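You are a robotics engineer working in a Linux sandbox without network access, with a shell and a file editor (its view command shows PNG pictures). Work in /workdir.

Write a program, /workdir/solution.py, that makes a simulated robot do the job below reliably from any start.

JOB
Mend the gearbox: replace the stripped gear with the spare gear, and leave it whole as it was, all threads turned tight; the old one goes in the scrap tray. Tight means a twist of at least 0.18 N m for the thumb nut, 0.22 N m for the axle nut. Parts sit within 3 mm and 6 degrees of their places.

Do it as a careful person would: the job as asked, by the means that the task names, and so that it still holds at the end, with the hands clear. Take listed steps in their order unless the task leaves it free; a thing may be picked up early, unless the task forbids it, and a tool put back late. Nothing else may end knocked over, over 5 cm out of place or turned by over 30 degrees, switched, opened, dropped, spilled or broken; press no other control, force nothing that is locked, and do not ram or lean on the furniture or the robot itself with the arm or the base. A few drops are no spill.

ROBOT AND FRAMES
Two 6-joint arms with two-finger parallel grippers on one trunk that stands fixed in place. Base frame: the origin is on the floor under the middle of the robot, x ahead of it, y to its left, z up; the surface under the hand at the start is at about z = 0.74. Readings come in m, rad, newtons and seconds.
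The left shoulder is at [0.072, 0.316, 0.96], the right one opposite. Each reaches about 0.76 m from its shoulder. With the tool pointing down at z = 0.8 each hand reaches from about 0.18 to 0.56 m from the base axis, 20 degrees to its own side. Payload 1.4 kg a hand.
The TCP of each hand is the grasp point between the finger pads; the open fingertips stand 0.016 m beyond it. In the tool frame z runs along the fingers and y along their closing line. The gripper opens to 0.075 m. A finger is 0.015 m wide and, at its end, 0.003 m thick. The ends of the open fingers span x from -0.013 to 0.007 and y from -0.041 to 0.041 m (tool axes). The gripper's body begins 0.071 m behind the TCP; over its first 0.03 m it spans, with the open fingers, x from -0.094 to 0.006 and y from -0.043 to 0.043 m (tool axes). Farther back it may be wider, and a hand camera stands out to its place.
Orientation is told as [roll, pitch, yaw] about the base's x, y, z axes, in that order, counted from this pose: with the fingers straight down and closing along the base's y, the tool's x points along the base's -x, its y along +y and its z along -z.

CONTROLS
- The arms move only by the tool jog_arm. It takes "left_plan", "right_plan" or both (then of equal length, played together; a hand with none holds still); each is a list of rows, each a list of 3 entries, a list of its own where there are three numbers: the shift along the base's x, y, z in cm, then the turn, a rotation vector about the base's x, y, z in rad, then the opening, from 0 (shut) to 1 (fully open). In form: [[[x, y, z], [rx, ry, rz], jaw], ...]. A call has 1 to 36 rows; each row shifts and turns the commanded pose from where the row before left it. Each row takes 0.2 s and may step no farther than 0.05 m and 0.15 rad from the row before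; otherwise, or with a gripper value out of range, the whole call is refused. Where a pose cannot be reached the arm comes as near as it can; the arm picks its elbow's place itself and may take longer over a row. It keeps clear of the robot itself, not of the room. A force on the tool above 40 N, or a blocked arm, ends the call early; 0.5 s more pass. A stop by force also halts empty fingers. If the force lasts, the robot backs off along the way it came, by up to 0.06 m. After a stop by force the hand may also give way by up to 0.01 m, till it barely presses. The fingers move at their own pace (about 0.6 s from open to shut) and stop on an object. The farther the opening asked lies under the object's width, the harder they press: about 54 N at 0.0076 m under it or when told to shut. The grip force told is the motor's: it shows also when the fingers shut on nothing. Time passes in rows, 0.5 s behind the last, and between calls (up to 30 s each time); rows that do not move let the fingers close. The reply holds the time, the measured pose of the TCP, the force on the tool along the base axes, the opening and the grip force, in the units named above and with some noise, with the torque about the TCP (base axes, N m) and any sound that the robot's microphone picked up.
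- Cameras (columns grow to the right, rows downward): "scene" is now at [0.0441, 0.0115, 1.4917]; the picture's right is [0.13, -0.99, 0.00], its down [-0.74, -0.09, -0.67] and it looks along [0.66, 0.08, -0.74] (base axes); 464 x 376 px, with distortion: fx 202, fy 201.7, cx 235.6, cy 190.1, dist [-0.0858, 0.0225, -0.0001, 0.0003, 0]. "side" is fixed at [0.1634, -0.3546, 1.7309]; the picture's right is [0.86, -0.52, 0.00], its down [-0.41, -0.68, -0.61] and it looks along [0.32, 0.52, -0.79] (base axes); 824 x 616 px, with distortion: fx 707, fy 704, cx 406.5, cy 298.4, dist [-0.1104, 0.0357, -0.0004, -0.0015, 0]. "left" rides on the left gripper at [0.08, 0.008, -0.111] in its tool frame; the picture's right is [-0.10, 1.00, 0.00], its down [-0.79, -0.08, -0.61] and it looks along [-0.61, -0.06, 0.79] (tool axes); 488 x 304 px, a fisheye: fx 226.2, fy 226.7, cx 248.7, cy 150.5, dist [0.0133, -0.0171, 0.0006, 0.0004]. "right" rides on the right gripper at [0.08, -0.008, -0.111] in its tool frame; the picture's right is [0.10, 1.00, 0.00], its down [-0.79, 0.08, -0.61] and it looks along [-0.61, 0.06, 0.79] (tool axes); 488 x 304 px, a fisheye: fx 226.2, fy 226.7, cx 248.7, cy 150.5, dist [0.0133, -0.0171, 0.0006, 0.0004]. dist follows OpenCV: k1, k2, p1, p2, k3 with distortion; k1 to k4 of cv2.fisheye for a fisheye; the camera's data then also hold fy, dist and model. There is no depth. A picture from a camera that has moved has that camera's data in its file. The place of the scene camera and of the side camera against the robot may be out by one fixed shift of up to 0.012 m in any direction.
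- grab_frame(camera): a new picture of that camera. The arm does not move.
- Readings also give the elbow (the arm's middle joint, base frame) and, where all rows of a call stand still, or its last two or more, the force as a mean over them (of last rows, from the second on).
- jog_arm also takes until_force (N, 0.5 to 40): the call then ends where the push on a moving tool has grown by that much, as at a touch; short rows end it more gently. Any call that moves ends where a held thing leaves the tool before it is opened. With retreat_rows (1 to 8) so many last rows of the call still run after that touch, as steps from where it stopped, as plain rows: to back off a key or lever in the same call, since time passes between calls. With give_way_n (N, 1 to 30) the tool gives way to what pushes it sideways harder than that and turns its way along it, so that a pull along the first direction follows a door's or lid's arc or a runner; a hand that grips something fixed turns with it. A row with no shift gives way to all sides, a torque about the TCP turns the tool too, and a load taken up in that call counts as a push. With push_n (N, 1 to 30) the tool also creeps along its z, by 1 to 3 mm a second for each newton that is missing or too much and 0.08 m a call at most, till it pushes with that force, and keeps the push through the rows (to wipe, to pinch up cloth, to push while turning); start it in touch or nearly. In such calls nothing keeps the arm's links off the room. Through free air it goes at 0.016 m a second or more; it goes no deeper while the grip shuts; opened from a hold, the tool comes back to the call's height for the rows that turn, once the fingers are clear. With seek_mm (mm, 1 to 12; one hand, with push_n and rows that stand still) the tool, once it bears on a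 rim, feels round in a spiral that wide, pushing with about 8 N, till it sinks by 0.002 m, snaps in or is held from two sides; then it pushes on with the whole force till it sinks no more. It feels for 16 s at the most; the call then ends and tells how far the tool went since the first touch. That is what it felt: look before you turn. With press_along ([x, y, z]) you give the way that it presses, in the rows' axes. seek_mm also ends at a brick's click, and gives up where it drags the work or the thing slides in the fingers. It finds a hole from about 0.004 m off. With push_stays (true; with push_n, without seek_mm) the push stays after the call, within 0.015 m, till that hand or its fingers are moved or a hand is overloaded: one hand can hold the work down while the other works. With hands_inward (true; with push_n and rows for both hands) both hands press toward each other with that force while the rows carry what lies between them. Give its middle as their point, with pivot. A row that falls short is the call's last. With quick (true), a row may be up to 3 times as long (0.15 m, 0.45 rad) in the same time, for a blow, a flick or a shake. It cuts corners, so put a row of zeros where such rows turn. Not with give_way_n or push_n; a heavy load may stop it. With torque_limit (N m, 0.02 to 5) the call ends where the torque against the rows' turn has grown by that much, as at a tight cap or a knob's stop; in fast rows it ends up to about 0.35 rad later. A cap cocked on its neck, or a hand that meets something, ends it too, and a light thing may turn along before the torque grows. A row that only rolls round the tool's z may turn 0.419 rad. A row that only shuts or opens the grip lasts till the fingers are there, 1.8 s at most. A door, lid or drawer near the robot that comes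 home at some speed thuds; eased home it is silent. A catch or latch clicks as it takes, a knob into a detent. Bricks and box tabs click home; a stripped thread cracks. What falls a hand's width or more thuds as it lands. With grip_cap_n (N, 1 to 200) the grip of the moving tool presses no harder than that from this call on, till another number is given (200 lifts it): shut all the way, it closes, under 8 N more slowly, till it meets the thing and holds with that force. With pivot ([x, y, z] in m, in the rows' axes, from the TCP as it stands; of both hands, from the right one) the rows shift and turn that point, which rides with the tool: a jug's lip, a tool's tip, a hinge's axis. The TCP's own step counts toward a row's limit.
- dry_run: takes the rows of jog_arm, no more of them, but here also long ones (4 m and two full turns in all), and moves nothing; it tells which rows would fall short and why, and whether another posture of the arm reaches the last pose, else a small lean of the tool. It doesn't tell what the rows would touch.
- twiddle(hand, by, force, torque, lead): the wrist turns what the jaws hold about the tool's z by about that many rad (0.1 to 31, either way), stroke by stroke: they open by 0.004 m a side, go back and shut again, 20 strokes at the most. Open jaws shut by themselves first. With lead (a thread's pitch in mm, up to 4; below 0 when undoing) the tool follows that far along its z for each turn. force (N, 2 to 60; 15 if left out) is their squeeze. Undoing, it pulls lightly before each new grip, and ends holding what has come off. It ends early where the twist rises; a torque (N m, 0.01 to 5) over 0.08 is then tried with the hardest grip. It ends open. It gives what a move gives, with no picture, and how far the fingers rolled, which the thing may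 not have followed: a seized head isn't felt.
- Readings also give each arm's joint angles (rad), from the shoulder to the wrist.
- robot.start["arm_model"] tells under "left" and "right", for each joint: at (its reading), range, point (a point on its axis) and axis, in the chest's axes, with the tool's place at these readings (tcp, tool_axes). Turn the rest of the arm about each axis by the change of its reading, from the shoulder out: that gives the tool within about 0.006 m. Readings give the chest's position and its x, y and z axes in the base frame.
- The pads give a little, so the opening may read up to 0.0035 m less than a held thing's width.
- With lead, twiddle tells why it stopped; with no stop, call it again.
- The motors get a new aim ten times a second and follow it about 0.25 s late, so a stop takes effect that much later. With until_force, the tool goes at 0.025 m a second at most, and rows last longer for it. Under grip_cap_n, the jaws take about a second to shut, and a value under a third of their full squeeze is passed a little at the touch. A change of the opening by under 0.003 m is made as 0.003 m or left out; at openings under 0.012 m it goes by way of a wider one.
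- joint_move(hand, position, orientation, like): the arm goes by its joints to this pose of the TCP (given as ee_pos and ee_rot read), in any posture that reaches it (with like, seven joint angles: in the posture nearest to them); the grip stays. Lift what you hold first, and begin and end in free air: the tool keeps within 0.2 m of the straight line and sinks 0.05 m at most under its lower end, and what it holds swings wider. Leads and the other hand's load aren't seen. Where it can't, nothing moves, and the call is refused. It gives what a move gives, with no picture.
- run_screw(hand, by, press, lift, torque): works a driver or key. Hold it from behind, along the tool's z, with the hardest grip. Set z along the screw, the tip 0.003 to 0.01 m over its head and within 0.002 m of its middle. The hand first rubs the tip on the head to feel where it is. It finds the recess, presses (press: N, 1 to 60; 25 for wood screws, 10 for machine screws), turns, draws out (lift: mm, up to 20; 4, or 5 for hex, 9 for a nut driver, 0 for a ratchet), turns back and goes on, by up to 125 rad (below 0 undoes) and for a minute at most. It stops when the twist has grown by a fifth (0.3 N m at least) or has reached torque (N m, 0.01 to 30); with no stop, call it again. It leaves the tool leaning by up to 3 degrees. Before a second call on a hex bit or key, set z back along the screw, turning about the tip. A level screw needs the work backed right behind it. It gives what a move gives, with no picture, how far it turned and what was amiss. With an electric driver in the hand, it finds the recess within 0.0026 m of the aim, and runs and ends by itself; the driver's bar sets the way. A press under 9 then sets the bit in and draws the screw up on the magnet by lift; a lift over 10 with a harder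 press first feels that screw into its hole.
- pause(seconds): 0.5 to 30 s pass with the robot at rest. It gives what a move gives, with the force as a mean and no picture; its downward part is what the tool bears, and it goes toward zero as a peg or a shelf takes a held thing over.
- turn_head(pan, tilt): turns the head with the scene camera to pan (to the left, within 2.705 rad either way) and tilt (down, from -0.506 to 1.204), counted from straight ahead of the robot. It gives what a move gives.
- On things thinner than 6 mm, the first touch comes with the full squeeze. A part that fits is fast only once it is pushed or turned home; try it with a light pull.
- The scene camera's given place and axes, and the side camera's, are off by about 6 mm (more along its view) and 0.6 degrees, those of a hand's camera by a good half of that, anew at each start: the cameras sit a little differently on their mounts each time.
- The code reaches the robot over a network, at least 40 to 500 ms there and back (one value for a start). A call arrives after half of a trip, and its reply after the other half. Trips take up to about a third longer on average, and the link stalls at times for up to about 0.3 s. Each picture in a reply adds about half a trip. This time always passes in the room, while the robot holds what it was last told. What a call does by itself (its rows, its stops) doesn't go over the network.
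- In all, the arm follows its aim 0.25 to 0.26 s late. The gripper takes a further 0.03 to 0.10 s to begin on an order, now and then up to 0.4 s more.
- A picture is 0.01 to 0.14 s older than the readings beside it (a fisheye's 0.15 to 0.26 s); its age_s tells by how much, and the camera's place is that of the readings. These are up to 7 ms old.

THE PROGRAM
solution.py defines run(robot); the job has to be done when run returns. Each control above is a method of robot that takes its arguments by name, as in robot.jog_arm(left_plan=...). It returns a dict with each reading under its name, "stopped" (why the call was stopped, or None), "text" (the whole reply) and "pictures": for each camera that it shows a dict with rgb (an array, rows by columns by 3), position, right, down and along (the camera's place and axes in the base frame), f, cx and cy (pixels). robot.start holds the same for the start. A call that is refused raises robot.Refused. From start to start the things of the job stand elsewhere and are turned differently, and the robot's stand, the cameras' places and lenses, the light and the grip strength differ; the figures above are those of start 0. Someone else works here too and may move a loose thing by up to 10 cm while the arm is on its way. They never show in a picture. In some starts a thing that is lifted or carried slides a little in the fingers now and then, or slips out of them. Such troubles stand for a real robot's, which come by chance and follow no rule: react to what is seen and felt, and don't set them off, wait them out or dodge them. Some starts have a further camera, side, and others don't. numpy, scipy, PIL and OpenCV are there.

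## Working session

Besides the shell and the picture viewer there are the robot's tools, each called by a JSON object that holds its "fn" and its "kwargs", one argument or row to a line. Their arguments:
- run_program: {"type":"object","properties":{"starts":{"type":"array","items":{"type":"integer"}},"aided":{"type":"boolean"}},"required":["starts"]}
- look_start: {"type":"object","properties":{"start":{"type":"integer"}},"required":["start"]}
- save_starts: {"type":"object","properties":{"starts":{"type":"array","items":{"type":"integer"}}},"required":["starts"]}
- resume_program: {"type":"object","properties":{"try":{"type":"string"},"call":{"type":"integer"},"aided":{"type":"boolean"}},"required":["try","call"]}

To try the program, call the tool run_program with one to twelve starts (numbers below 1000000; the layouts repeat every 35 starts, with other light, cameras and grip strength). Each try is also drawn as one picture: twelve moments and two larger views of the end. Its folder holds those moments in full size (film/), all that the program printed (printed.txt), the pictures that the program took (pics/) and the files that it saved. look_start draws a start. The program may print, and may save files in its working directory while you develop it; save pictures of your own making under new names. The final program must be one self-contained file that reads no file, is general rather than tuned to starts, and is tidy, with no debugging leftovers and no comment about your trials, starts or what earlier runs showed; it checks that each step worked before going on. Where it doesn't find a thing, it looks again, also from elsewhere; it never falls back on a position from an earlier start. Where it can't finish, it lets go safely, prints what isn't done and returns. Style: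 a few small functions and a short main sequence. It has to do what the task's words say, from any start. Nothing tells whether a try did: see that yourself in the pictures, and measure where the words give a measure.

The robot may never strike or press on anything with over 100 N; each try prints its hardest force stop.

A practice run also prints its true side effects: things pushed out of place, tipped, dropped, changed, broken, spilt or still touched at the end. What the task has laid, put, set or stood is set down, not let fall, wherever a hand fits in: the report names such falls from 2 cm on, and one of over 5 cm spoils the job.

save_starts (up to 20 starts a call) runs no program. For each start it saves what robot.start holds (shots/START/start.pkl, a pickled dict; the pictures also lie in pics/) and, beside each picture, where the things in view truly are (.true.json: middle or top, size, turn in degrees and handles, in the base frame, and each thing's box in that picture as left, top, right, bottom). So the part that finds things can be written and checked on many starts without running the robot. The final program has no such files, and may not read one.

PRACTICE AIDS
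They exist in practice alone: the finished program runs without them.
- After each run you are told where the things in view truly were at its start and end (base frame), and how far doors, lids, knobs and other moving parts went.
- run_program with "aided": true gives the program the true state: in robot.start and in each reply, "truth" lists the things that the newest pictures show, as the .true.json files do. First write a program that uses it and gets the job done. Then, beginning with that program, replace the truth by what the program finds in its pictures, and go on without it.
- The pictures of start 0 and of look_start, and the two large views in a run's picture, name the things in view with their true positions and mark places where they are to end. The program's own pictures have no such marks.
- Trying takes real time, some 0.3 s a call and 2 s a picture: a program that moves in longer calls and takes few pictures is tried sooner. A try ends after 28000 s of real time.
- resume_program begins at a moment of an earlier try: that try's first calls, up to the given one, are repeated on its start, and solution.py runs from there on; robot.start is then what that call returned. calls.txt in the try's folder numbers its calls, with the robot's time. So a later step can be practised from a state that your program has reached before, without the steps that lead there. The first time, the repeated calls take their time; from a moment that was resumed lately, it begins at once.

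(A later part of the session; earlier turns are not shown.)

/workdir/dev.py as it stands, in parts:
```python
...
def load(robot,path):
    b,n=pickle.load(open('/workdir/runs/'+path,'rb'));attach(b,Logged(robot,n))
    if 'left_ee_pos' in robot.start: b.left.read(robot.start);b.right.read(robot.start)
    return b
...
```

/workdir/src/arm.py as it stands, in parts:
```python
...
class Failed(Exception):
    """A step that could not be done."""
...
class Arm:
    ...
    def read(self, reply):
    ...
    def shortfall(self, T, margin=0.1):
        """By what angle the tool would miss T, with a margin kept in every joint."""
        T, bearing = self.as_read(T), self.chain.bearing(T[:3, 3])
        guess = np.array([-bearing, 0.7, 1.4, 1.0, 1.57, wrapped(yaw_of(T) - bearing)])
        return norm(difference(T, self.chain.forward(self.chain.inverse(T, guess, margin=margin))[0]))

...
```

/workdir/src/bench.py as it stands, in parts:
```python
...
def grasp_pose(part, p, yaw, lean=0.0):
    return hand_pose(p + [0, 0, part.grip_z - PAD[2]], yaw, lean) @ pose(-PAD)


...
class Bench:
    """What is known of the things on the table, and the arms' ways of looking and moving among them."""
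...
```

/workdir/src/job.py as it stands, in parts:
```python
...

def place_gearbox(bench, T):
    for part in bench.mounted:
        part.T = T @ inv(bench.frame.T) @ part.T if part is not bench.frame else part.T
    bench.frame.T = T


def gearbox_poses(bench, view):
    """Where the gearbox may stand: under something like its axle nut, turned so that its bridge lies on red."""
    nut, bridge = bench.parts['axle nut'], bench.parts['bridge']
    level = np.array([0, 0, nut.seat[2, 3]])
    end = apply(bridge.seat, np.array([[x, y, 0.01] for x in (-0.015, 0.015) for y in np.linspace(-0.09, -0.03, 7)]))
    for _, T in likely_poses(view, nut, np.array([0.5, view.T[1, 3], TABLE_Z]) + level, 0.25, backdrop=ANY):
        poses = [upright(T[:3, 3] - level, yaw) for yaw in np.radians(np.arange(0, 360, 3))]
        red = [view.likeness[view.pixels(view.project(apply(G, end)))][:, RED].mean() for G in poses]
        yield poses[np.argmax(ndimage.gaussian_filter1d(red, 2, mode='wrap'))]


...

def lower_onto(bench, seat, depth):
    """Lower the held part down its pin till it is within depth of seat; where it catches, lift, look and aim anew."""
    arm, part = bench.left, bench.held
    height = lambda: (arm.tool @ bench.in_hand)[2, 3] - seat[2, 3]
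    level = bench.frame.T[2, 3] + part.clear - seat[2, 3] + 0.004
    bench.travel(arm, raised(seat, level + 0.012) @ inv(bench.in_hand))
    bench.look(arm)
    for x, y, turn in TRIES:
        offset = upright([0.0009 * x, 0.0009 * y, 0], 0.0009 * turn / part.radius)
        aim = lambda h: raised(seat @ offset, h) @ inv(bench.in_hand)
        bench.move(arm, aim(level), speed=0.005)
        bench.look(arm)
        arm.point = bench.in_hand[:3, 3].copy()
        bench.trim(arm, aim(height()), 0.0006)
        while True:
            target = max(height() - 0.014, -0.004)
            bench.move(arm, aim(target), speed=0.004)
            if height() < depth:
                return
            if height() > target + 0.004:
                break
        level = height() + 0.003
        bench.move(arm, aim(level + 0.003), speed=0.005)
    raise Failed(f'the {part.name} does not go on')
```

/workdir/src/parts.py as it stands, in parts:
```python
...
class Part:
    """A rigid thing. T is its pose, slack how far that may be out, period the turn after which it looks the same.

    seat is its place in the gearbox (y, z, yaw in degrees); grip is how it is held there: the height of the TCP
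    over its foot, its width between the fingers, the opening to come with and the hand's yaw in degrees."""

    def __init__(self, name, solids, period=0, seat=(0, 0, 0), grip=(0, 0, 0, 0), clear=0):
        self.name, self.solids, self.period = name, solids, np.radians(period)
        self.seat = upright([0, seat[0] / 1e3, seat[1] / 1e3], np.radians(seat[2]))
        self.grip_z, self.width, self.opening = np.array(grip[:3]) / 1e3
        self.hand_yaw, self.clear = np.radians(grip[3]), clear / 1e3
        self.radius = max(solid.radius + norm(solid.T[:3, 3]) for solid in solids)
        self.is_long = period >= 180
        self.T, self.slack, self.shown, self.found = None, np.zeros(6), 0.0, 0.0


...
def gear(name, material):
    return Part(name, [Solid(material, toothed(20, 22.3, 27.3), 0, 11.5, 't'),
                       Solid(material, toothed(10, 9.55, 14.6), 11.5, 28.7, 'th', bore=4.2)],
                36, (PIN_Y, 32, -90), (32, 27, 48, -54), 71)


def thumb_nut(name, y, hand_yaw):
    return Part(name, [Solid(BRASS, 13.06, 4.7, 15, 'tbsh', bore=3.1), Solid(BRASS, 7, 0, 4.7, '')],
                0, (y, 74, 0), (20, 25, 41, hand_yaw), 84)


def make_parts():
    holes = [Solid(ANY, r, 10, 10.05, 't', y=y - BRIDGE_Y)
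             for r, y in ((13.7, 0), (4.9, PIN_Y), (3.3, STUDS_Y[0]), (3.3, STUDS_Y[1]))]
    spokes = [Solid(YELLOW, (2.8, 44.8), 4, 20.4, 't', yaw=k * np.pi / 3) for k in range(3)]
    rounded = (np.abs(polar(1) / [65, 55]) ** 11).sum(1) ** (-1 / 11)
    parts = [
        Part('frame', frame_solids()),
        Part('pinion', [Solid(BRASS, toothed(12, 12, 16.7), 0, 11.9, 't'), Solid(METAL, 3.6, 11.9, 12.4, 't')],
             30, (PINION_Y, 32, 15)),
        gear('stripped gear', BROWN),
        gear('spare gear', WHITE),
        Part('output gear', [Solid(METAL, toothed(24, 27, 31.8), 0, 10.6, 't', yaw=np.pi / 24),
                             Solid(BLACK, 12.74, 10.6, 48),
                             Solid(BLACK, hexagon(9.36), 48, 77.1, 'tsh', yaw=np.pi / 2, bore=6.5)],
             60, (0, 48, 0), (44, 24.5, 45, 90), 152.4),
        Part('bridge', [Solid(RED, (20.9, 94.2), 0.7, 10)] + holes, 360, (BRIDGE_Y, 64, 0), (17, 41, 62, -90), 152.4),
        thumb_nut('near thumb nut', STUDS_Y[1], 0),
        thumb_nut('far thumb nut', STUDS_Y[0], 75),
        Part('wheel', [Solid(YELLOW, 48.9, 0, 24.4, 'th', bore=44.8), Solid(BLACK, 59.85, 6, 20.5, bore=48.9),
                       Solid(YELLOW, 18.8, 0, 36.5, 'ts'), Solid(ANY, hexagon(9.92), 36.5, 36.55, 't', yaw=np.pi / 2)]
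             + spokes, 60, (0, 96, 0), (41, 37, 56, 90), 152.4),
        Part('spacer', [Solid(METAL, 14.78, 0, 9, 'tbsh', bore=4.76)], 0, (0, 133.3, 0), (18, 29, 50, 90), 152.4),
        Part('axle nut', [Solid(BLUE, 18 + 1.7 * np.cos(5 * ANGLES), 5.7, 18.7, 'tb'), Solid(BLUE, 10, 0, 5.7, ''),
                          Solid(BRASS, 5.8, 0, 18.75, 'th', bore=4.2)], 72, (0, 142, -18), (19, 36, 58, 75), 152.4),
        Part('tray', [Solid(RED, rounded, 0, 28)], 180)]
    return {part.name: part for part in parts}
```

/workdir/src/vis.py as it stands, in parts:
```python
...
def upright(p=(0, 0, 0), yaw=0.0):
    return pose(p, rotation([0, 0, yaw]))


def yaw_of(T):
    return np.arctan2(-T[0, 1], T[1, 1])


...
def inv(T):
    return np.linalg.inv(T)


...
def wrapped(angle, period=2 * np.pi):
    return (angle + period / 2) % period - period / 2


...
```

```bash
cd /workdir && cat dev.py; echo ------; cat old2/dev.py; cat mont.py
```

```text
"""development helpers: logging, checkpoints"""
import sys,pickle,os,time
sys.path.insert(0,'/workdir/src')
import numpy as np
np.set_printoptions(precision=1,suppress=True,linewidth=220)
TRUE={'wheel':'drive wheel','near thumb nut':'thumb nut','far thumb nut':'thumb nut','bridge':'bearing bridge','tray':'scrap tray'}
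class Logged:
    def __init__(s,robot,n=0): s.r=robot;s.start=robot.start;s.Refused=robot.Refused;s.log=[];s.n=n;s.views=[];s.truth=None;s.last=None
    def __getattr__(s,name):
        if name.startswith('__'): raise AttributeError(name)
        def f(**k):
            r=getattr(s.r,name)(**k);s.n+=1;s.log.append((s.n,name,k,{a:b for a,b in r.items() if a!='pictures'}))
            if r.get('pictures'): s.pic=list(r['pictures'].values())[0]
            if 'time_s' in r and 'left_ee_pos' in r: s.last=r
            if r.get('truth'): s.truth=r['truth']
            return r
        return f
def extra(r):
    return ' | '.join(l for l in r['text'].split('\n') if not l.startswith(('left_','right_','chest','head','time_s','left joints allow','right joints allow')))
def attach(b,robot): b.robot=b.left.robot=b.right.robot=robot
def save(b,tag=''):
    r=b.robot;attach(b,None);pickle.dump((b,r.n),open(f'state_{r.n}.pkl','wb'));attach(b,r);print('checkpoint',tag,r.n)
def load(robot,path):
    b,n=pickle.load(open('/workdir/runs/'+path,'rb'));attach(b,Logged(robot,n))
    if 'left_ee_pos' in robot.start: b.left.read(robot.start);b.right.read(robot.start)
    return b
def record(b,arm,view,tag=''):
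    b.robot.views.append(dict(n=b.robot.n,tag=tag,pic=b.robot.pic,T=view.T,tool=arm.tool,side=arm.side,mount=arm.mount,width=arm.width,poses={k:p.T for k,p in b.parts.items()},
        mounted=[p.name for p in b.mounted],held=b.held and b.held.name,found={k:(p.shown,p.found) for k,p in b.parts.items()},truth=b.robot.truth))
def truth(b,name):
    return [(np.array(t.get('centre',t.get('top')))*1e3,t.get('yaw'),t.get('tilt')) for t in (b.robot.truth or []) if t['name']==TRUE.get(name,name)]
def dump(b): pickle.dump((b.robot.log,b.robot.views),open('log.pkl','wb'))
def trace(b):
    """print and record every fit and every move"""
    import bench,arm as A
    def short(b,arm):
        s=''
        if b.held:
            T=arm.tool@b.in_hand;d=A.difference(T,b.seat(b.held))*1e3
            s=' off %s'%d if A.norm(d[:2])<15 else ' at %s'%(T[:3,3]*1e3)
        else: s=' tcp %s yaw %.0f'%((arm.tool[:3,3]-(b.frame.T[:3,3] if b.frame.T is not None else 0))*1e3,np.degrees(A.yaw_of(arm.tool)))
        return s
    if getattr(bench.Bench,'traced',0): return
    bench.Bench.traced=1
    fit0,move0,nudge0,grip0=bench.Bench.fit,bench.Bench.move,A.Arm.nudge,A.Arm.grip
    head=lambda:'%d t%.0f'%(b.robot.n,b.robot.last['time_s'] if b.robot.last else 0)
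    def fit(s,view,arm,part=None,*a,**k):
        fit0(s,view,arm,part,*a,**k)
        if s.robot.views and s.robot.views[-1]['n']==s.robot.n: s.robot.views.pop()
        record(s,arm,view,s.held.name if s.held else part.name if part else '')
        g=s.gearbox_found() if arm is s.left else None
        print(head(),' fit',arm.side[0],'err',arm.error*1e3,'box %s'%(g and round(g,2)),*['%s %d/%.2f'%(p.name,p.shown,p.found) for p in(part,s.held) if p],
              ('hand %s %s'%(s.in_hand[:3,3]*1e3,s.in_hand[:2,2]*1e3)+short(s,arm) if s.held else ''),(part.T[:2,3]*1e3,round(np.degrees(A.yaw_of(part.T)))) if part else '',truth(s,(part or s.held).name) if part or s.held else '')
    def move(s,arm,*p,**k):
        try: move0(s,arm,*p,**k)
        finally: print(head(),' move',arm.side[0],short(s,arm),'miss',(arm.tool[:3,3]-p[-1][:3,3])*1e3,'F',arm.force,'w %.1f'%(arm.width*1e3),extra(s.robot.last)[:150])
    def nudge(arm,sh): nudge0(arm,sh);print(head(),' nudge',sh[:2]*1e3,short(b,arm))
    def grip(arm,o,**k): grip0(arm,o,**k);print(head(),' grip %.0f w %.1f'%(o*1e3,arm.width*1e3),short(b,arm),extra(b.robot.last)[:150])
    bench.Bench.fit,bench.Bench.move,A.Arm.nudge,A.Arm.grip=fit,move,nudge,grip
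------
"""development helpers: logging, checkpoints"""
import sys,pickle,os
from arm import *
from parts import *
from devlog import *
from model0 import gripper_mask
np.set_printoptions(precision=1,suppress=True,linewidth=220)
class Dev:
    def __init__(s,robot,state=None,start=0):
        s.robot=Logged(robot);s.views=[]
        if state:
            st=pickle.load(open(state,'rb'));s.arm=st['arm'];s.arm.robot=s.robot;s.arm.rows=[];s.W=st['W'];s.on=st['on'];s.G=st['G'];s.robot.n=st['n'];s.x=st.get('x',{})
            s.arm.read(robot.start) if 'left_ee_pos' in robot.start else None
        else:
            s.arm=Arm(s.robot,'left');s.x={}
            Mn,E=pickle.load(open('/workdir/mounts.pkl','rb'));s.arm.mount=twist(E[(start,'left')],Mn['left'][:3,3])@Mn['left']
            s.G=pose([.507,.35,0]);s.W={n:s.G@pose(p) for n,p in SEATS.items()};s.W['base']=s.G;s.on=list(s.W)
    def save(s,tag):
        r=s.arm.robot;s.arm.robot=None;rep=s.arm.reply;s.arm.reply={a:b for a,b in rep.items() if a!='pictures'}
        pickle.dump(dict(arm=s.arm,W=s.W,on=s.on,G=s.G,n=s.robot.n,x=s.x),open(f'state_{s.robot.n}.pkl','wb'));s.arm.robot=r;print('checkpoint',tag,s.robot.n)
    def placed(s,names): return [(x,s.W[n]@x.T) for n in names for x in SHAPES[n]]
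    def look(s,reach=(8,3,2),tag='',others=(),quiet=False,names=None):
        arm=s.arm
        r=s.robot.grab_frame(camera='left');v=View(r['pictures']['left']);v.T=arm.tool@arm.mount;gripper_mask(v,arm.tool,arm.width)
        D,q,H=align(v,s.placed(names or s.on),list(others),arm.tool[:3,3],spread(.003,.015),reach);v.T=inv(D)@v.T
        arm.correct(v.T@inv(arm.mount))
        if not quiet: print(s.robot.n,'look',tag,round(q,2),arm.error*1e3)
        s.views.append(dict(n=s.robot.n,tag=tag,pic=v.pic,T=v.T,tool=arm.tool,width=arm.width,W=dict(s.W),on=list(s.on),truth=r.get('truth'),q=q));s.truth=r.get('truth');return v
    def tr(s,name):
        return [((np.array(t['centre'])-s.G[:3,3])*1e3,t.get('yaw'),t.get('tilt')) for t in (s.truth or []) if t['name']==name]
    def show(s,tag,ref=None):
        arm=s.arm;T=arm.tool;yaw=np.arctan2(-T[1,0],-T[0,0]);ref=s.G[:3,3] if ref is None else ref
        d=difference(T,hand_pose(ref,yaw))
        print(s.robot.n,tag,'p',d[:3]*1e3,'tilt',d[3:5]*1e3,'yaw %.1f'%np.degrees(yaw),'aim',difference(arm.aim,arm.reading)*1e3,'F',arm.force,arm.torque*1e3,'w %.1f'%(arm.width*1e3),arm.reply['left_gripper_force'],arm.reply['stopped'] or '',extra(arm.reply)[:100])
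    def dump(s): pickle.dump((s.robot.log,s.views),open('log.pkl','wb'))
    def pic(s,tag):
        arm=s.arm;r=s.robot.grab_frame(camera='left');v=View(r['pictures']['left']);v.T=arm.tool@arm.mount
        s.views.append(dict(n=s.robot.n,tag=tag,pic=v.pic,T=v.T,tool=arm.tool,width=arm.width,W=dict(s.W),on=list(s.on),truth=r.get('truth'),q=0));s.truth=r.get('truth')
    def pick(s,name,p,yaw,opening,lift,force=25,dx=.002):
        arm=s.arm;T=hand_pose(p,np.radians(yaw))@pose([-dx,0,0])
        arm.jaw=opening/.075
        arm.go(shifted(T,[0,0,.02]));arm.resync();s.look(quiet=True)
        arm.go(T,.006);s.show('at '+name,np.r_[p[:2],0])
        for i in range(2):
            if np.linalg.norm((T[:3,3]-arm.tool[:3,3])[:2])>.001: arm.nudge(T[:3,3]-arm.tool[:3,3]);s.show('nudge',np.r_[p[:2],0])
        s.look(tag='pre '+name,quiet=True)
        arm.grip(0,grip_cap_n=force);s.show('grip',np.r_[p[:2],0]);s.look(tag='grip '+name,quiet=True)
        s.on.remove(name);s.x['h']=arm.tool[2,3]-s.W[name][2,3]
        arm.go(shifted(arm.tool,[0,0,lift]),.008);s.show('lifted',np.r_[p[:2],0]);s.look(tag='held '+name,quiet=True);print(s.tr(TRUE[name]))
    def park(s,name,xy,yaw,opening,high=.93):
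        arm=s.arm;R=np.radians;z=.74+s.x['h']
        arm.go(hand_pose([.40,(xy[1]+.35)/2,high],R(yaw)));arm.go(hand_pose([*xy,high],R(yaw)));arm.go(hand_pose([*xy,z+.03],R(yaw)));arm.resync();s.pic('over table '+name)
        arm.go(hand_pose([*xy,z-.004],R(yaw)),.006);s.show('down',np.r_[xy,0]);arm.resync()
        arm.grip(opening);s.pic('parked '+name);arm.go(hand_pose([*xy,z+.04],R(yaw)),.01);s.pic('parked '+name);print(s.tr(TRUE[name]))
        arm.go(hand_pose([*xy,high],R(yaw)));arm.grip(.075);arm.resync()
    def survey(s,tag,poses):
        for p,yaw,lean in poses:
            s.arm.go(hand_pose(s.G[:3,3]+np.array(p)/1e3,np.radians(yaw),np.radians(lean)));s.look(tag=tag,quiet=True)
TRUE={'axle nut':'axle nut','spacer':'spacer','wheel':'drive wheel','near nut':'thumb nut','far nut':'thumb nut','bridge':'bearing bridge','output gear':'output gear','old gear':'stripped gear','new gear':'spare gear'}

def unscrew(d,name,p,y0,y1,opening,pitch,n=60):
    arm=d.arm;y0,y1=np.radians([y0,y1]);p=np.array(p,float);bias=np.zeros(3)
    at=lambda yaw,dz=0:hand_pose(p+[0,0,dz],yaw)@pose([-.002,0,0])
    arm.jaw=opening/.075;arm.go(at(y0,.02));arm.resync();d.look(quiet=True);arm.go(at(y0),.006)
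    k=int((y1-y0)/.115)+1;ease=np.linspace(0,1,k+1)[1:]
    for i in range(n):
        z0=arm.tool[2,3];T=arm.tool;e=at(y0)[:3,3]-T[:3,3]
        if i: bias+=.7*e
        arm.jaw=0;arm.queue([arm.aim])
        turn=[twist(np.r_[0,0,0,0,0,(y1-y0)*s],p)@shifted(T,e*[s,s,0]) for s in ease]
        arm.follow(arm.joints(turn+[shifted(turn[-1],[0,0,z]) for z in(.004,.008)]),grip_cap_n=40)
        print(d.robot.n,'e',e*1e3,'rise %.1f'%((arm.tool[2,3]-z0)*1e3),arm.force,arm.torque*1e3)
        if arm.tool[2,3]>z0+.005: return i+1
        p[2]+=pitch*(y1-y0)/2/np.pi
        arm.queue([arm.reading]);arm.jaw=opening/.075;arm.queue([arm.reading])
        if i%4==3: arm.play();arm.resync();d.look(quiet=True,tag='unscrew');print(d.tr(TRUE[name]))
        arm.follow(arm.joints([shifted(at(y1+(y0-y1)*s),bias*s) for s in ease]))
import cv2,numpy as np,sys
def mont(files,out,cols=2,scale=1.0,rot=True,crop=None,labels=None):
    ims=[]
    for i,f in enumerate(files):
        im=cv2.imread(f) if isinstance(f,str) else f
        if rot and (not isinstance(f,str) or 'left' in f.split('/')[-1] or 'right' in f.split('/')[-1]): im=im[::-1,::-1]
        if crop: im=im[crop[1]:crop[3],crop[0]:crop[2]]
        im=cv2.resize(im,None,fx=scale,fy=scale,interpolation=cv2.INTER_CUBIC)
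        lab=labels[i] if labels else (f.split('/')[-1][:-4] if isinstance(f,str) else str(i))
        cv2.putText(im,lab,(4,14),0,0.5,(0,255,255),1); ims.append(im)
    h=max(i.shape[0] for i in ims);w=max(i.shape[1] for i in ims)
    ims=[cv2.copyMakeBorder(i,0,h-i.shape[0],0,w-i.shape[1],0) for i in ims]
    while len(ims)%cols: ims.append(np.zeros_like(ims[0]))
    cv2.imwrite(out,np.vstack([np.hstack(ims[i:i+cols]) for i in range(0,len(ims),cols)]))
if __name__=='__main__':
    mont(sys.argv[3:],'tmp/a.png',int(sys.argv[1]),float(sys.argv[2]))
```

```bash
cd /workdir && tail -n 150 runs/020_start0/printed.txt | cut -c1-220; tail -n 20 runs/020_start0/calls.txt | cut -c1-300
```

```text
===== spare gear
886 t2093  move l  off [-1.2  1.3 53.5 -4.3  6.6  5.3] miss [-1.   1.5 -1.5] F [ 0.6 -0.4  1.8] w 27.6 
888 t2094  fit l err [  0.8  -2.3   2.6  22.  -18.6 -24.9] box 0.78 spare gear 92/0.53 hand [ 3.  -0.3 33.1] [-59.   -0.1] off [-1.4  0.5 53.7 12.6  3.9  6.5]  [(array([506., 308., 841.]), -90.0, 0)]
889 t2096  move l  off [-1.2  0.2 41.1 -1.3  3.8  8.7] miss [-1.1  0.2 -1.9] F [-0.5 -1.3  1.2] w 27.6 
890 t2096  fit l err [  0.8  -1.8   2.7  17.4 -20.8 -23.8] box 0.77 spare gear 81/0.48 hand [ 3.1 -0.2 33. ] [-61.3  -4.3] off [-1.1  0.6 41.3 -3.7 -2.7 10.6]  [(array([506., 309., 829.]), -90.0, 1)]
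891 t2098  nudge [ 1.1 -0.6]  off [-1.  -0.6 41.6 -5.  -3.2  9.6]
892 t2100  nudge [1.  0.6]  off [-0.7  0.6 41.6  0.1 -4.6  9.9]
893 t2102  move l  off [-0.6 -1.3 25.7 -2.6  4.7  3.8] miss [-0.4 -1.2 -1.9] F [-1.  -0.3  1.2] w 27.4 
894 t2105  move l  off [-0.5 -0.  12.1 -1.   3.4  0.4] miss [-0.3  0.   0.4] F [0.3 0.2 1.1] w 27.4 
895 t2108  move l  off [-0.3 -0.8 -0.6 -2.9  4.9  0. ] miss [-0.1 -0.7  1.3] F [-0.5 -1.1  4.7] w 27.4 
897 t2110  grip 48 w 48.3  off [-0.5 -1.3 -0.2 -3.2  5.3 -0.5] 
898 t2112  move l  tcp [  0.5 -45.1  94.3] yaw -90 miss [ 0.5 -0.  -0.6] F [-0.3  0.1 -0.6] w 48.3 
899 t2112  fit l err [  1.4  -1.3   1.2  21.  -21.9 -23.6] box 0.71   
[(array([507., 307., 786.]), -90.0, 0)]
checkpoint spare gear 899
===== output gear
900 t2115  move r  tcp [-199.2 -649.6  214.1] yaw 1 miss [7.8 0.4 4.1] F [ 2.7 -0.9  0.9] w 75.0 
902 t2120  move l  tcp [-98.9 -99.9  77.5] yaw -31 miss [-1.7 -1.9 -1.5] F [0.7 0.3 1.2] w 45.3 
904 t2121  fit l err [  2.6   1.    1.3  13.7 -10.  -23.4] box 0.78   
904 t2121  fit l err [  2.6   1.    1.1  14.2 -10.9 -23.1] box 0.78 output gear 191/0.57  (array([408.6, 253.3]), 0) [(array([408., 253., 779.]), 180.0, 0)]
904 t2121  fit l err [  2.5   0.8   1.   15.7 -12.  -22.3] box 0.78 output gear 193/0.64  (array([408.6, 253.4]), 30) [(array([408., 253., 779.]), 180.0, 0)]
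905 t2125  move l  tcp [-97.9 -96.9  78. ] yaw 0 miss [-1.5 -0.3 -1. ] F [0.8 0.  0.8] w 45.3 
907 t2126  fit l err [  2.4   0.7   1.2  16.4  -3.7 -25.7] box 0.8   
907 t2126  fit l err [  2.6   0.6   1.2  17.3  -2.5 -24.7] box 0.8 output gear 189/0.58  (array([409. , 253.6]), 30) [(array([408., 253., 779.]), 180.0, 0)]
907 t2126  fit l err [  2.6   0.5   1.2  17.4  -2.3 -24.5] box 0.8 output gear 188/0.58  (array([409. , 253.6]), 30) [(array([408., 253., 779.]), 180.0, 0)]
908 t2130  move l  tcp [-95.9 -94.7  43.6] yaw 0 miss [ 0.1  1.7 -0.4] F [ 0.4 -1.   1.5] w 45.3 
909 t2132  nudge [-0.1 -1.7]  tcp [-96.5 -97.6  44.2] yaw 0
910 t2134  grip 0 w 24.8  tcp [-96.4 -97.8  44.2] yaw 0 
911 t2136  move l  at [409.2 252.3 761.9] miss [ 0.2  0.1 -3.1] F [ 0.6 -0.3 -3. ] w 24.8 
912 t2140  move l  off [ -4.6  -2.  116.2   6.4 -67.7  -4.9] miss [-7.6 -2.3 -4.2] F [ 1.5  0.5 -1.2] w 24.8 
914 t2141  fit l err [  1.8   0.1   1.7  18.2 -10.6 -19.6] box 0.75 output gear 119/0.61 hand [ 1.3  0.2 43.4] [  1.9 -13.4] off [ -4.9  -2.4 116.9  12.5 -66.8  11.4]  [(array([498., 347., 943.]), 150.0, 4)]
915 t2143  move l  off [ -4.1  -0.7 104.9  -0.1 -47.8   7.9] miss [-6.1 -0.7 -3.5] F [-4.7 -1.5 -0.7] w 24.8 
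916 t2143  fit l err [  0.3  -1.5   2.1  22.1 -14.5 -23.1] box 0.75 output gear 119/0.66 hand [ 1.3  0.2 43.2] [  1.2 -13.6] off [ -5.3  -2.2 105.4   4.5 -50.8   5.1]  [(array([499., 348., 931.]), 150.0, 2)]
917 t2146  move l  off [ -2.2   1.1 101.    6.1 -48.5   5.5] miss [-4.3  0.8 -4.4] F [-4.2 -1.3 -2.6] w 24.8 
918 t2147  move l  off [  2.7  -1.3 105.7   6.3 -69.9  -4.7] miss [-0.3 -1.6  0.3] F [-0.5  0.4 -2.4] w 24.8 
919 t2150  move l  off [ -2.9   1.1  85.7   4.2 -24.    5. ] miss [-4.   0.9 -6. ] F [-5.2 -1.1 -0.4] w 24.8 
920 t2152  move l  off [-2.3  0.  85.  -0.3 -9.7  1.7] miss [-2.7  0.  13.3] F [-5.7 -0.7  3.9] w 24.8 
921 t2154  move l  off [  0.5   0.9  89.5   5.2 -35.3   1.6] miss [-1.   0.6 -1.5] F [ 3.1  0.2 -2. ] w 24.8 
922 t2156  move l  off [ -0.8  -0.5  84.3  -2.  -22.2  -1.8] miss [-1.8 -0.4 -3.7] F [-2.6 -0.6 -0.1] w 24.8 
923 t2156  fit l err [  1.1   0.1   2.3  15.1 -17.2 -22.6] box 0.79 output gear 118/0.69 hand [ 1.2  0.2 43.2] [  1.3 -14.2] off [ -0.    0.8  84.5  -8.2 -25.9  -1.6]  [(array([506., 351., 910.]), 150.0, 1)]
924 t2158  nudge [ 0.  -0.8]  off [  0.4  -0.   84.4 -11.1 -27.5  -1.8]
925 t2160  move l  off [-1.1 -0.7 66.7  2.2  8.1 -6.1] miss [-0.7 -0.8 -3.7] F [-5.1  0.  -2.5] w 24.8 
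926 t2163  move l  off [ 0.2  1.  51.7 -3.   3.2  2.5] miss [ 0.4  1.2 -1. ] F [ 6.1  0.6 -1.3] w 24.8 
927 t2166  move l  off [ 0.5 -0.6 35.8  1.3  3.  -4.5] miss [ 0.7 -0.6 -1.9] F [ 5.5  0.5 -1.1] w 24.8 
928 t2168  move l  off [ 0.4  1.8 21.6  1.3  0.1  1.8] miss [ 0.4  1.8 -0.2] F [ 5.3  0.3 -1.6] w 24.8 
929 t2171  move l  off [ 0.2 -0.9  5.1  1.1 -0.9 -4.7] miss [ 0.2 -0.9 -2.5] F [ 0.3  0.3 -0.5] w 24.8 
930 t2173  move l  off [-0.2  1.7  0.9  0.8 -1.4  2.4] miss [-0.2  1.7  4.9] F [ 1.5 -0.6  6.9] w 24.8 
932 t2175  grip 45 w 44.9  off [-0.   1.1  1.9  0.8 -2.  -0.3] 
933 t2178  move l  tcp [  0.9  -0.1 121. ] yaw -30 miss [-0.2 -0.9 -2.1] F [-0.1 -0.1 -2.5] w 44.9 
934 t2178  fit l err [  2.   -0.5  -0.4  18.2 -15.4 -20.6] box 0.74   
[(array([507., 350., 827.]), 150.0, 0)]
checkpoint output gear 934
===== bridge
935 t2184  move l  tcp [-120.4 -287.3   51.5] yaw -1 miss [-5.4  0.7 -0.5] F [-2.9  2.8 -0.8] w 61.9 
937 t2185  fit l err [  1.9   1.6  -0.4  21.8  -9.5 -21.2] box 0.65   
937 t2185  fit l err [  1.4   1.6  -1.2  26.3 -19.  -23.3] box 0.65 bridge 234/0.76  (array([390.1,  61. ]), 90) [(array([390.,  61., 745.]), 0.0, 0)]
937 t2185  fit l err [  1.2   1.6  -1.3  26.9 -20.2 -23.9] box 0.65 bridge 233/0.76  (array([390. ,  61.1]), 90) [(array([390.,  61., 745.]), 0.0, 0)]
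938 t2189  move l  tcp [-116.1 -288.7   16.7] yaw -1 miss [-1.   0.2 -0.3] F [-3.   2.4  1. ] w 61.9 
939 t2191  grip 0 w 41.9  tcp [-115.6 -288.5   16.6] yaw -0 
940 t2193  move l  at [388.5  62.7 759.1] miss [-1.4  1.1 -5.9] F [-0.2  0.3 -4.4] w 41.9 
941 t2200  move l  off [-3.4 -2.3 97.  -7.9 13.2 19.2] miss [-3.1 -2.2 -7.4] F [-3.8  1.  -1.9] w 41.9 
943 t2201  fit l err [  1.4   0.2  -1.1  22.9 -19.  -26.3] box None bridge 135/0.77 hand [ 0.6 -0.2 16.7] [-6.3 -5.7] off [-2.5 -4.6 97.2 -0.6  6.  18.2]  [(array([504., 311., 909.]), -89.0, 1)]
944 t2203  move l  off [-1.8  0.4 92.  -0.7  6.4  8.9] miss [-1.7  0.4 -0.4] F [ 0.9 -0.2 -0.6] w 41.9 
945 t2203  fit l err [  1.4  -1.4  -0.8  18.7 -16.9 -25.9] box None bridge 135/0.76 hand [ 0.6 -0.2 16.6] [-6.8 -7.4] off [-1.8 -1.2 92.3 -4.4  6.8  9.9]  [(array([504., 314., 904.]), -89.0, 1)]
946 t2205  nudge [1.8 1.2]  off [-1.6 -1.5 92.2 -3.8  6.   9.9]
947 t2206  nudge [1.6 1.5]  off [-1.6 -1.5 92.1 -3.7  6.3 10. ]
948 t2209  move l  off [-1.  -1.5 78.4 -3.8  3.6  2. ] miss [-1.  -1.4  0.3] F [ 1.8 -1.  -1.5] w 41.9 
949 t2212  move l  off [-2.1 -0.3 58.5  3.1 15.7 -0.9] miss [-1.9 -0.3 -5.9] F [ 0.7  0.  -0.7] w 41.9 
950 t2214  move l  off [-1.1 -0.7 45.8  2.1  4.4 -2.3] miss [-1.1 -0.7  1.3] F [ 0.8 -0.6 -1.3] w 41.9 
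951 t2217  move l  off [-1.9  2.2 29.7  1.8 11.7  4.5] miss [-1.7  2.2 -2.1] F [-0.7  0.   2.1] w 41.9 
952 t2219  move l  off [-1.5 -0.7 25.4 10.1  6.4 -5.6] miss [-1.4 -0.9  9.7] F [-0.2  0.1  9.5] w 41.9 
953 t2221  move l  off [-2.4 -0.9 28.2 -8.9 10.2  2.8] miss [-2.3 -0.7 -3.2] F [-0.3  0.  -2.7] w 41.9 
954 t2223  move l  off [-1.3 -1.1 27.4 -5.1  6.5  0.7] miss [-1.2 -1.  -1. ] F [ 0.1  0.4 -0.8] w 41.9 
955 t2223  fit l err [  0.2  -2.6   0.9  26.1 -21.1 -33.4] box 0.55 bridge 125/0.79 hand [ 1.1 -0.  15.7] [-92.9  -1.3] off [-2.2 -1.8 29.9 88.7  7.9 -7.5]  [(array([505., 315., 839.]), -90.0, 5)]
956 t2224  nudge [2.2 1.8]  off [-2.1 -1.7 29.8 88.8  8.  -7.4]
957 t2226  nudge [2.1 1.7]  off [-2.1 -1.6 29.8 88.9  8.  -7.3]
958 t2229  move l  off [-1.4  0.6 15.7  4.2 10.   4.5] miss [-1.2  0.5 -0.1] F [-0.7 -1.   2.1] w 41.9 
959 t2231  move l  off [-0.7 -1.3  0.8 -4.6  7.9 -0.9] miss [-0.5 -1.2 -0.9] F [0.8 0.1 1.3] w 41.9 
961 t2233  grip 62 w 61.9  off [-0.8 -1.4  1.3 -3.6  8.  -0.2] 
962 t2236  move l  tcp [ -0.6 -33.5 109.9] yaw -90 miss [ 0.   0.  -1.2] F [-0.6  0.1 -1. ] w 61.9 
963 t2236  fit l err [  1.4  -1.3   1.3  20.2 -20.5 -27. ] box 0.67   
[(array([507., 317., 809.]), -90.0, 0)]
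checkpoint bridge 963
964 t2241  move l  tcp [-210.9 -197.6   58.5] yaw -29 miss [0.4 0.4 3.5] F [ 2.6 -0.9  0.3] w 40.7 
966 t2242  fit l err [  3.4   1.1   1.5  22.5 -11.5 -21. ] box 0.6   
966 t2242  fit l err [  4.8   1.1   0.6  25.4 -10.7 -17.2] box 0.6 near thumb nut 57/0.83  (array([295.9, 151.9]), 0) [(array([294., 153., 747.]), -67.0, 0), (array([376., 151., 747.]), 81.0, 0)]
966 t2242  fit l err [  5.8   0.9   0.4  26.7  -9.4 -13.6] box 0.6 near thumb nut 57/0.82  (array([296.5, 151.3]), 0) [(array([294., 153., 747.]), -67.0, 0), (array([376., 151., 747.]), 81.0, 0)]
967 t2246  move l  tcp [-211.6 -198.9   18.3] yaw -29 miss [-2.8  0.7 -1.7] F [0.1 0.2 1.1] w 40.7 
968 t2248  nudge [ 2.8 -0.7]  tcp [-210.5 -198.1   18.5] yaw -29
969 t2249  nudge [ 1.7 -1.5]  tcp [-210.3 -198.8   18.6] yaw -29
970 t2252  grip 0 w 25.8  tcp [-210.3 -199.1   18.6] yaw -29 
971 t2254  move l  at [298.7 150.6 766.6] miss [ 2.1 -0.4  1.6] F [-0.4 -0.3 -2.7] w 25.8 
checkpoint  971
952 2219.1 s jog_arm
953 2221.0 s jog_arm
954 2222.6 s jog_arm
955 2222.8 s grab_frame
956 2224.5 s jog_arm
957 2226.0 s jog_arm
958 2228.6 s jog_arm
959 2231.1 s jog_arm
960 2232.0 s joint_move
961 2233.4 s jog_arm
962 2235.7 s jog_arm
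963 2235.9 s grab_frame
964 2241.3 s jog_arm
965 2242.3 s joint_move
966 2242.5 s grab_frame
967 2246.3 s jog_arm
968 2247.8 s jog_arm
969 2249.4 s jog_arm
970 2251.7 s jog_arm
971 2253.8 s jog_arm
```

View /workdir/start0/pics/000_side.png

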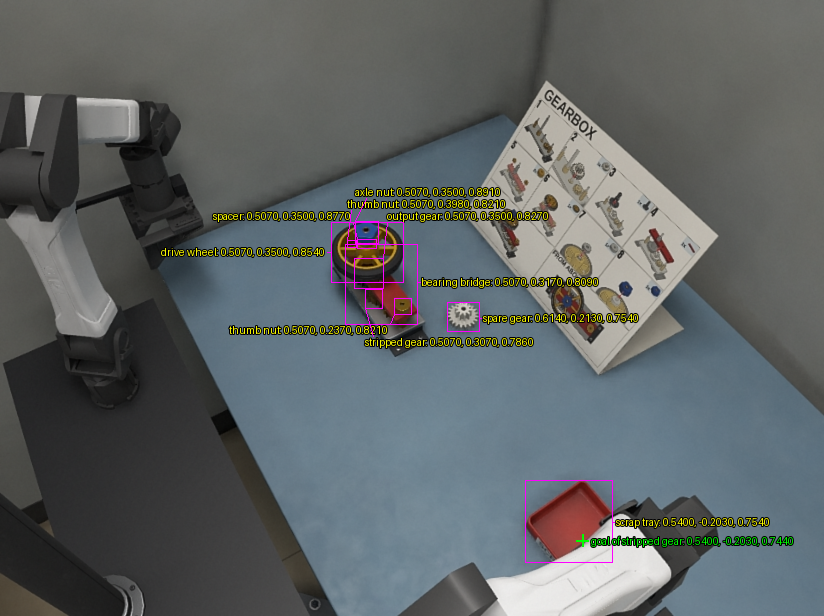

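```bash
cd /workdir && python3 - <<'EOF'
import re
p='src/parts.py';s=open(p).read()
s=s.replace('''    over its foot, its width between the fingers, the opening to come with and the hand's yaw in degrees."""

    def __init__(self, name, solids, period=0, seat=(0, 0, 0), grip=(0, 0, 0, 0), clear=0):
''','''    over its foot, its width between the fingers, the opening to come with and the hand's yaw in degrees.
    clear is the height of the pin it goes over; mesh names the part that sets its turn, with the ratio;
    thread is a nut's pitch, its length of thread and the span of yaws, in degrees, that leave the hand room."""

    def __init__(self, name, solids, period=0, seat=(0, 0, 0), grip=(0, 0, 0, 0), clear=0, mesh=None, thread=(0, 0, 0, 0)):
''')
s=s.replace('''        self.radius = max(solid''','''        self.mesh, self.pitch, self.run, self.sweep = mesh, thread[0] / 1e3, thread[1] / 1e3, thread[2:]
        self.radius = max(solid''')
s=s.replace("(32, 27, 48, -54), 71)","(32, 27, 48, -54), 71, ('pinion', -12 / 20))")
s=s.replace("def thumb_nut(name, y, hand_yaw):","def thumb_nut(name, y, sweep):")
s=s.replace("(20, 25, 41, hand_yaw), 84)","(20, 25, 41, 0), 84, thread=(1, 6.2, *sweep))")
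s=s.replace("STUDS_Y[1], 0),","STUDS_Y[1], (-100, 100)),").replace("STUDS_Y[0], 75),","STUDS_Y[0], (35, 115)),")
s=s.replace("(44, 24.5, 45, 90), 152.4),","(44, 24.5, 45, 90), 152.4, ('spare gear', -10 / 24)),")
s=s.replace("(41, 37, 56, 90), 152.4),","(41, 37, 56, 90), 152.4, ('output gear', 1)),")
s=s.replace("72, (0, 142, -18), (19, 36, 58, 75), 152.4),","\n             72, (0, 142, -18), (19, 36, 58, 0), 152.4, thread=(1.25, 7.7, -115, 115)),").replace("bore=4.2)], \n","bore=4.2)],\n")
open(p,'w').write(s)
p='src/job.py';s=open(p).read()
a=s.index('def place_gearbox');b=s.index('def gearbox_poses');s=s[:a]+s[b:]
s=s.replace('''def lower_onto(bench, seat, depth):
    """Lower the held part down its pin till it is within depth of seat; where it catches, lift, look and aim anew."""
    arm, part = bench.left, bench.held
''','''def seat_for_held(bench, hand_yaw):
    """The held part's pose on its seat: in mesh with its neighbour, and turned so that the hand comes nearest to this yaw."""
    part, seat = bench.held, bench.seat(bench.held)
    if part.mesh:
        driver = bench.parts[part.mesh[0]]
        seat = seat @ upright(yaw=part.mesh[1] * wrapped(yaw_of(driver.T) - yaw_of(bench.seat(driver)), driver.period))
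    turn = wrapped(hand_yaw - yaw_of(seat @ inv(bench.in_hand)))
    return seat @ upright(yaw=turn - (wrapped(turn, part.period) if part.period and not part.pitch else 0))


def lower_onto(bench, seat, depth):
    """Lower the held part down its pin till it is within depth of seat; where it catches, lift, look and aim anew."""
    arm, part = bench.left, bench.held
''')
s=s.replace("target = max(height() - 0.014, -0.004)","target = max(height() - 0.014, part.run - 0.004)")
s+='''

# ---------------------------------------------------------------- nuts

def stroke_span(bench, part):
    """The widest span of yaws through which the hand can turn a nut, as nearly upright as the arm allows."""
    top = bench.seat(part)[:3, 3] + [0, 0, part.run]
    yaws = yaw_of(bench.frame.T) + np.radians(np.arange(part.sweep[0], part.sweep[1] + 1, 5))
    miss = np.array([bench.left.shortfall(grasp_pose(part, top, yaw)) for yaw in yaws])
    for tolerance in (0.005, 0.02, 0.04, 0.07):
        spans, count = ndimage.label(miss < tolerance)
        span = max((yaws[spans == k + 1] for k in range(count)), key=len, default=[])
        if len(span) > 12:
            return span[0], span[-1]
    raise Failed(f'the {part.name} is out of reach')


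def sweep(part, first, last):
    """Yaws for the rows of a stroke, each with the share of the way that is done."""
    share = np.linspace(0, 1, int(abs(last - first) / 0.115) + 2)[1:]
    return zip(first + (last - first) * share, share)


def stroke(bench, part, last, lifts, **options):
    """Shut on a nut and turn it to the yaw last, then raise the command by each of lifts; True unless stopped."""
    arm, start, centre = bench.left, bench.left.tool, part.T[:3, 3]
    first = last - wrapped(last - yaw_of(start) - np.sign(last - bench.first_yaw) * 2) - np.sign(last - bench.first_yaw) * 2
    return None
'''
s=s[:s.index('def sweep(part, first')]
open(p,'w').write(s)
EOF
cat > tmp/tspan.py <<'EOF'
import sys;sys.path.insert(0,'/workdir/src')
from job import *
import pickle,json
class Rb: pass
r=Rb();r.start=pickle.load(open('/workdir/shots/0/start.pkl','rb'))
print(np.array(r.start['arm_model']['left']['range']))
b=Bench(r)
for x in(.457,.507):
  for y in (.15,.2,.25,.3,.35,.4):
    b.frame.T=upright([x,y,.74])
    out=[]
    for n in('axle nut','near thumb nut','far thumb nut'):
        p=b.parts[n];top=b.seat(p)[:3,3]+[0,0,p.run]
        try:
            lo,hi=stroke_span(b,p);m=max(b.left.shortfall(grasp_pose(p,top,w)) for w in np.linspace(lo,hi,20))
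            out.append('%s %.0f..%.0f miss %.0f'%(n[:4],np.degrees(lo),np.degrees(hi),m*1e3))
        except Failed as e: out.append(str(e))
    p=b.parts['axle nut'];top=b.seat(p)[:3,3]+[0,0,p.run]
    print(x,y,out,[int(1e3*b.left.shortfall(grasp_pose(p,top,np.radians(w)))) for w in range(-120,121,15)])
EOF
python3 tmp/tspan.py; grep -E "drive wheel" list.txt | head -40 | cut -c1-150
```

```text
[[-2.58309  3.01942]
 [-1.53589  2.05949]
 [ 0.       0.     ]
 [ 0.03491  3.05433]
 [-1.53589  1.53589]
 [ 0.03491  3.10669]
 [-2.05949  2.05949]]
0.457 0.15 ['axle -115..95 miss 0', 'near -10..80 miss 3', 'far  35..100 miss 0'] [0, 0, 0, 0, 0, 0, 0, 0, 0, 0, 0, 0, 0, 0, 0, 124, 367]
0.457 0.2 ['axle -115..100 miss 0', 'near -100..85 miss 0', 'far  35..110 miss 0'] [0, 0, 0, 0, 0, 0, 0, 0, 0, 0, 0, 0, 0, 0, 0, 14, 256]
0.457 0.25 ['axle -115..110 miss 0', 'near -100..95 miss 0', 'far  35..115 miss 0'] [0, 0, 0, 0, 0, 0, 0, 0, 0, 0, 0, 0, 0, 0, 0, 0, 141]
0.457 0.3 ['axle -115..115 miss 0', 'near -100..100 miss 0', 'far  35..115 miss 0'] [25, 0, 0, 0, 0, 0, 0, 0, 0, 0, 0, 0, 0, 0, 0, 0, 25]
0.457 0.35 ['axle -110..115 miss 0', 'near -100..100 miss 0', 'far  35..115 miss 0'] [141, 0, 0, 0, 0, 0, 0, 0, 0, 0, 0, 0, 0, 0, 0, 0, 0]
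0.457 0.4 ['axle -100..115 miss 0', 'near -100..100 miss 0', 'far  35..115 miss 0'] [256, 14, 0, 0, 0, 0, 0, 0, 0, 0, 0, 0, 0, 0, 0, 0, 0]
0.507 0.15 ['axle 30..100 miss 64', 'the near thumb nut is out of reach', 'far  35..100 miss 0'] [0, 0, 22, 50, 74, 93, 104, 107, 100, 85, 63, 37, 9, 0, 0, 100, 346]
0.507 0.2 ['axle 45..105 miss 13', 'near 35..95 miss 55', 'far  35..110 miss 0'] [0, 0, 0, 5, 29, 49, 62, 68, 65, 54, 36, 13, 0, 0, 0, 0, 245]
0.507 0.25 ['axle 45..110 miss 2', 'near 5..95 miss 0', 'far  35..115 miss 0'] [0, 0, 0, 0, 0, 19, 35, 43, 44, 36, 22, 2, 0, 0, 0, 0, 142]
0.507 0.3 ['axle -115..-45 miss 4', 'near -100..100 miss 0', 'far  35..115 miss 0'] [36, 0, 0, 0, 0, 4, 21, 33, 37, 33, 21, 4, 0, 0, 0, 0, 37]
0.507 0.35 ['axle -110..-45 miss 2', 'near -100..100 miss 0', 'far  35..115 miss 0'] [141, 0, 0, 0, 0, 2, 22, 36, 44, 43, 35, 19, 0, 0, 0, 0, 0]
0.507 0.4 ['axle -105..-45 miss 13', 'near -100..100 miss 0', 'far  35..115 miss 0'] [245, 0, 0, 0, 0, 13, 36, 54, 65, 68, 62, 49, 29, 5, 0, 0, 0]
    drive wheel [0.507, 0.35, 0.854] [0.118, 0.12, 0.036] -90.0 [0.836, 0.872]
    drive wheel [0.457, 0.35, 0.854] [0.118, 0.12, 0.036] -90.0 [0.836, 0.872]
    drive wheel [0.457, 0.35, 0.854] [0.118, 0.12, 0.036] -90.0 [0.836, 0.872]
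    drive wheel [0.457, 0.4, 0.854] [0.118, 0.12, 0.036] -90.0 [0.836, 0.872]
    drive wheel [0.507, 0.25, 0.854] [0.118, 0.12, 0.036] -90.0 [0.836, 0.872]
    drive wheel [0.457, 0.35, 0.854] [0.118, 0.12, 0.036] -90.0 [0.836, 0.872]
    drive wheel [0.457, 0.25, 0.854] [0.118, 0.12, 0.036] -90.0 [0.836, 0.872]
    drive wheel [0.457, 0.35, 0.854] [0.118, 0.12, 0.036] -90.0 [0.836, 0.872]
    drive wheel [0.507, 0.25, 0.854] [0.118, 0.12, 0.036] -90.0 [0.836, 0.872]
    drive wheel [0.507, 0.15, 0.854] [0.118, 0.12, 0.036] -90.0 [0.836, 0.872]
    drive wheel [0.457, 0.35, 0.854] [0.118, 0.12, 0.036] -90.0 [0.836, 0.872]
    drive wheel [0.507, 0.25, 0.854] [0.118, 0.12, 0.036] -90.0 [0.836, 0.872]
    drive wheel [0.457, 0.3, 0.854] [0.118, 0.12, 0.036] -90.0 [0.836, 0.872]
    drive wheel [0.507, 0.25, 0.854] [0.118, 0.12, 0.036] -90.0 [0.836, 0.872]
    drive wheel [0.457, 0.3, 0.854] [0.118, 0.12, 0.036] -90.0 [0.836, 0.872]
    drive wheel [0.457, 0.25, 0.854] [0.118, 0.12, 0.036] -90.0 [0.836, 0.872]
    drive wheel [0.507, 0.3, 0.854] [0.118, 0.12, 0.036] -90.0 [0.836, 0.872]
    drive wheel [0.457, 0.25, 0.854] [0.118, 0.12, 0.036] -90.0 [0.836, 0.872]
    drive wheel [0.507, 0.35, 0.854] [0.118, 0.12, 0.036] -90.0 [0.836, 0.872]
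    drive wheel [0.457, 0.3, 0.854] [0.118, 0.12, 0.036] -90.0 [0.836, 0.872]
    drive wheel [0.507, 0.3, 0.854] [0.118, 0.12, 0.036] -90.0 [0.836, 0.872]
    drive wheel [0.457, 0.35, 0.854] [0.118, 0.12, 0.036] -90.0 [0.836, 0.872]
    drive wheel [0.507, 0.3, 0.854] [0.118, 0.12, 0.036] -90.0 [0.836, 0.872]
    drive wheel [0.507, 0.25, 0.854] [0.118, 0.12, 0.036] -90.0 [0.836, 0.872]
    drive wheel [0.507, 0.25, 0.854] [0.118, 0.12, 0.036] -90.0 [0.836, 0.872]
    drive wheel [0.457, 0.35, 0.854] [0.118, 0.12, 0.036] -90.0 [0.836, 0.872]
    drive wheel [0.507, 0.25, 0.854] [0.118, 0.12, 0.036] -90.0 [0.836, 0.872]
    drive wheel [0.507, 0.25, 0.854] [0.118, 0.12, 0.036] -90.0 [0.836, 0.872]
    drive wheel [0.507, 0.25, 0.854] [0.118, 0.12, 0.036] -90.0 [0.836, 0.872]
    drive wheel [0.507, 0.25, 0.854] [0.118, 0.12, 0.036] -90.0 [0.836, 0.872]
    drive wheel [0.457, 0.3, 0.854] [0.118, 0.12, 0.036] -90.0 [0.836, 0.872]
    drive wheel [0.457, 0.35, 0.854] [0.118, 0.12, 0.036] -90.0 [0.836, 0.872]
    drive wheel [0.507, 0.3, 0.854] [0.118, 0.12, 0.036] -90.0 [0.836, 0.872]
    drive wheel [0.457, 0.3, 0.854] [0.118, 0.12, 0.036] -90.0 [0.836, 0.872]
    drive wheel [0.457, 0.3, 0.854] [0.118, 0.12, 0.036] -90.0 [0.836, 0.872]
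```

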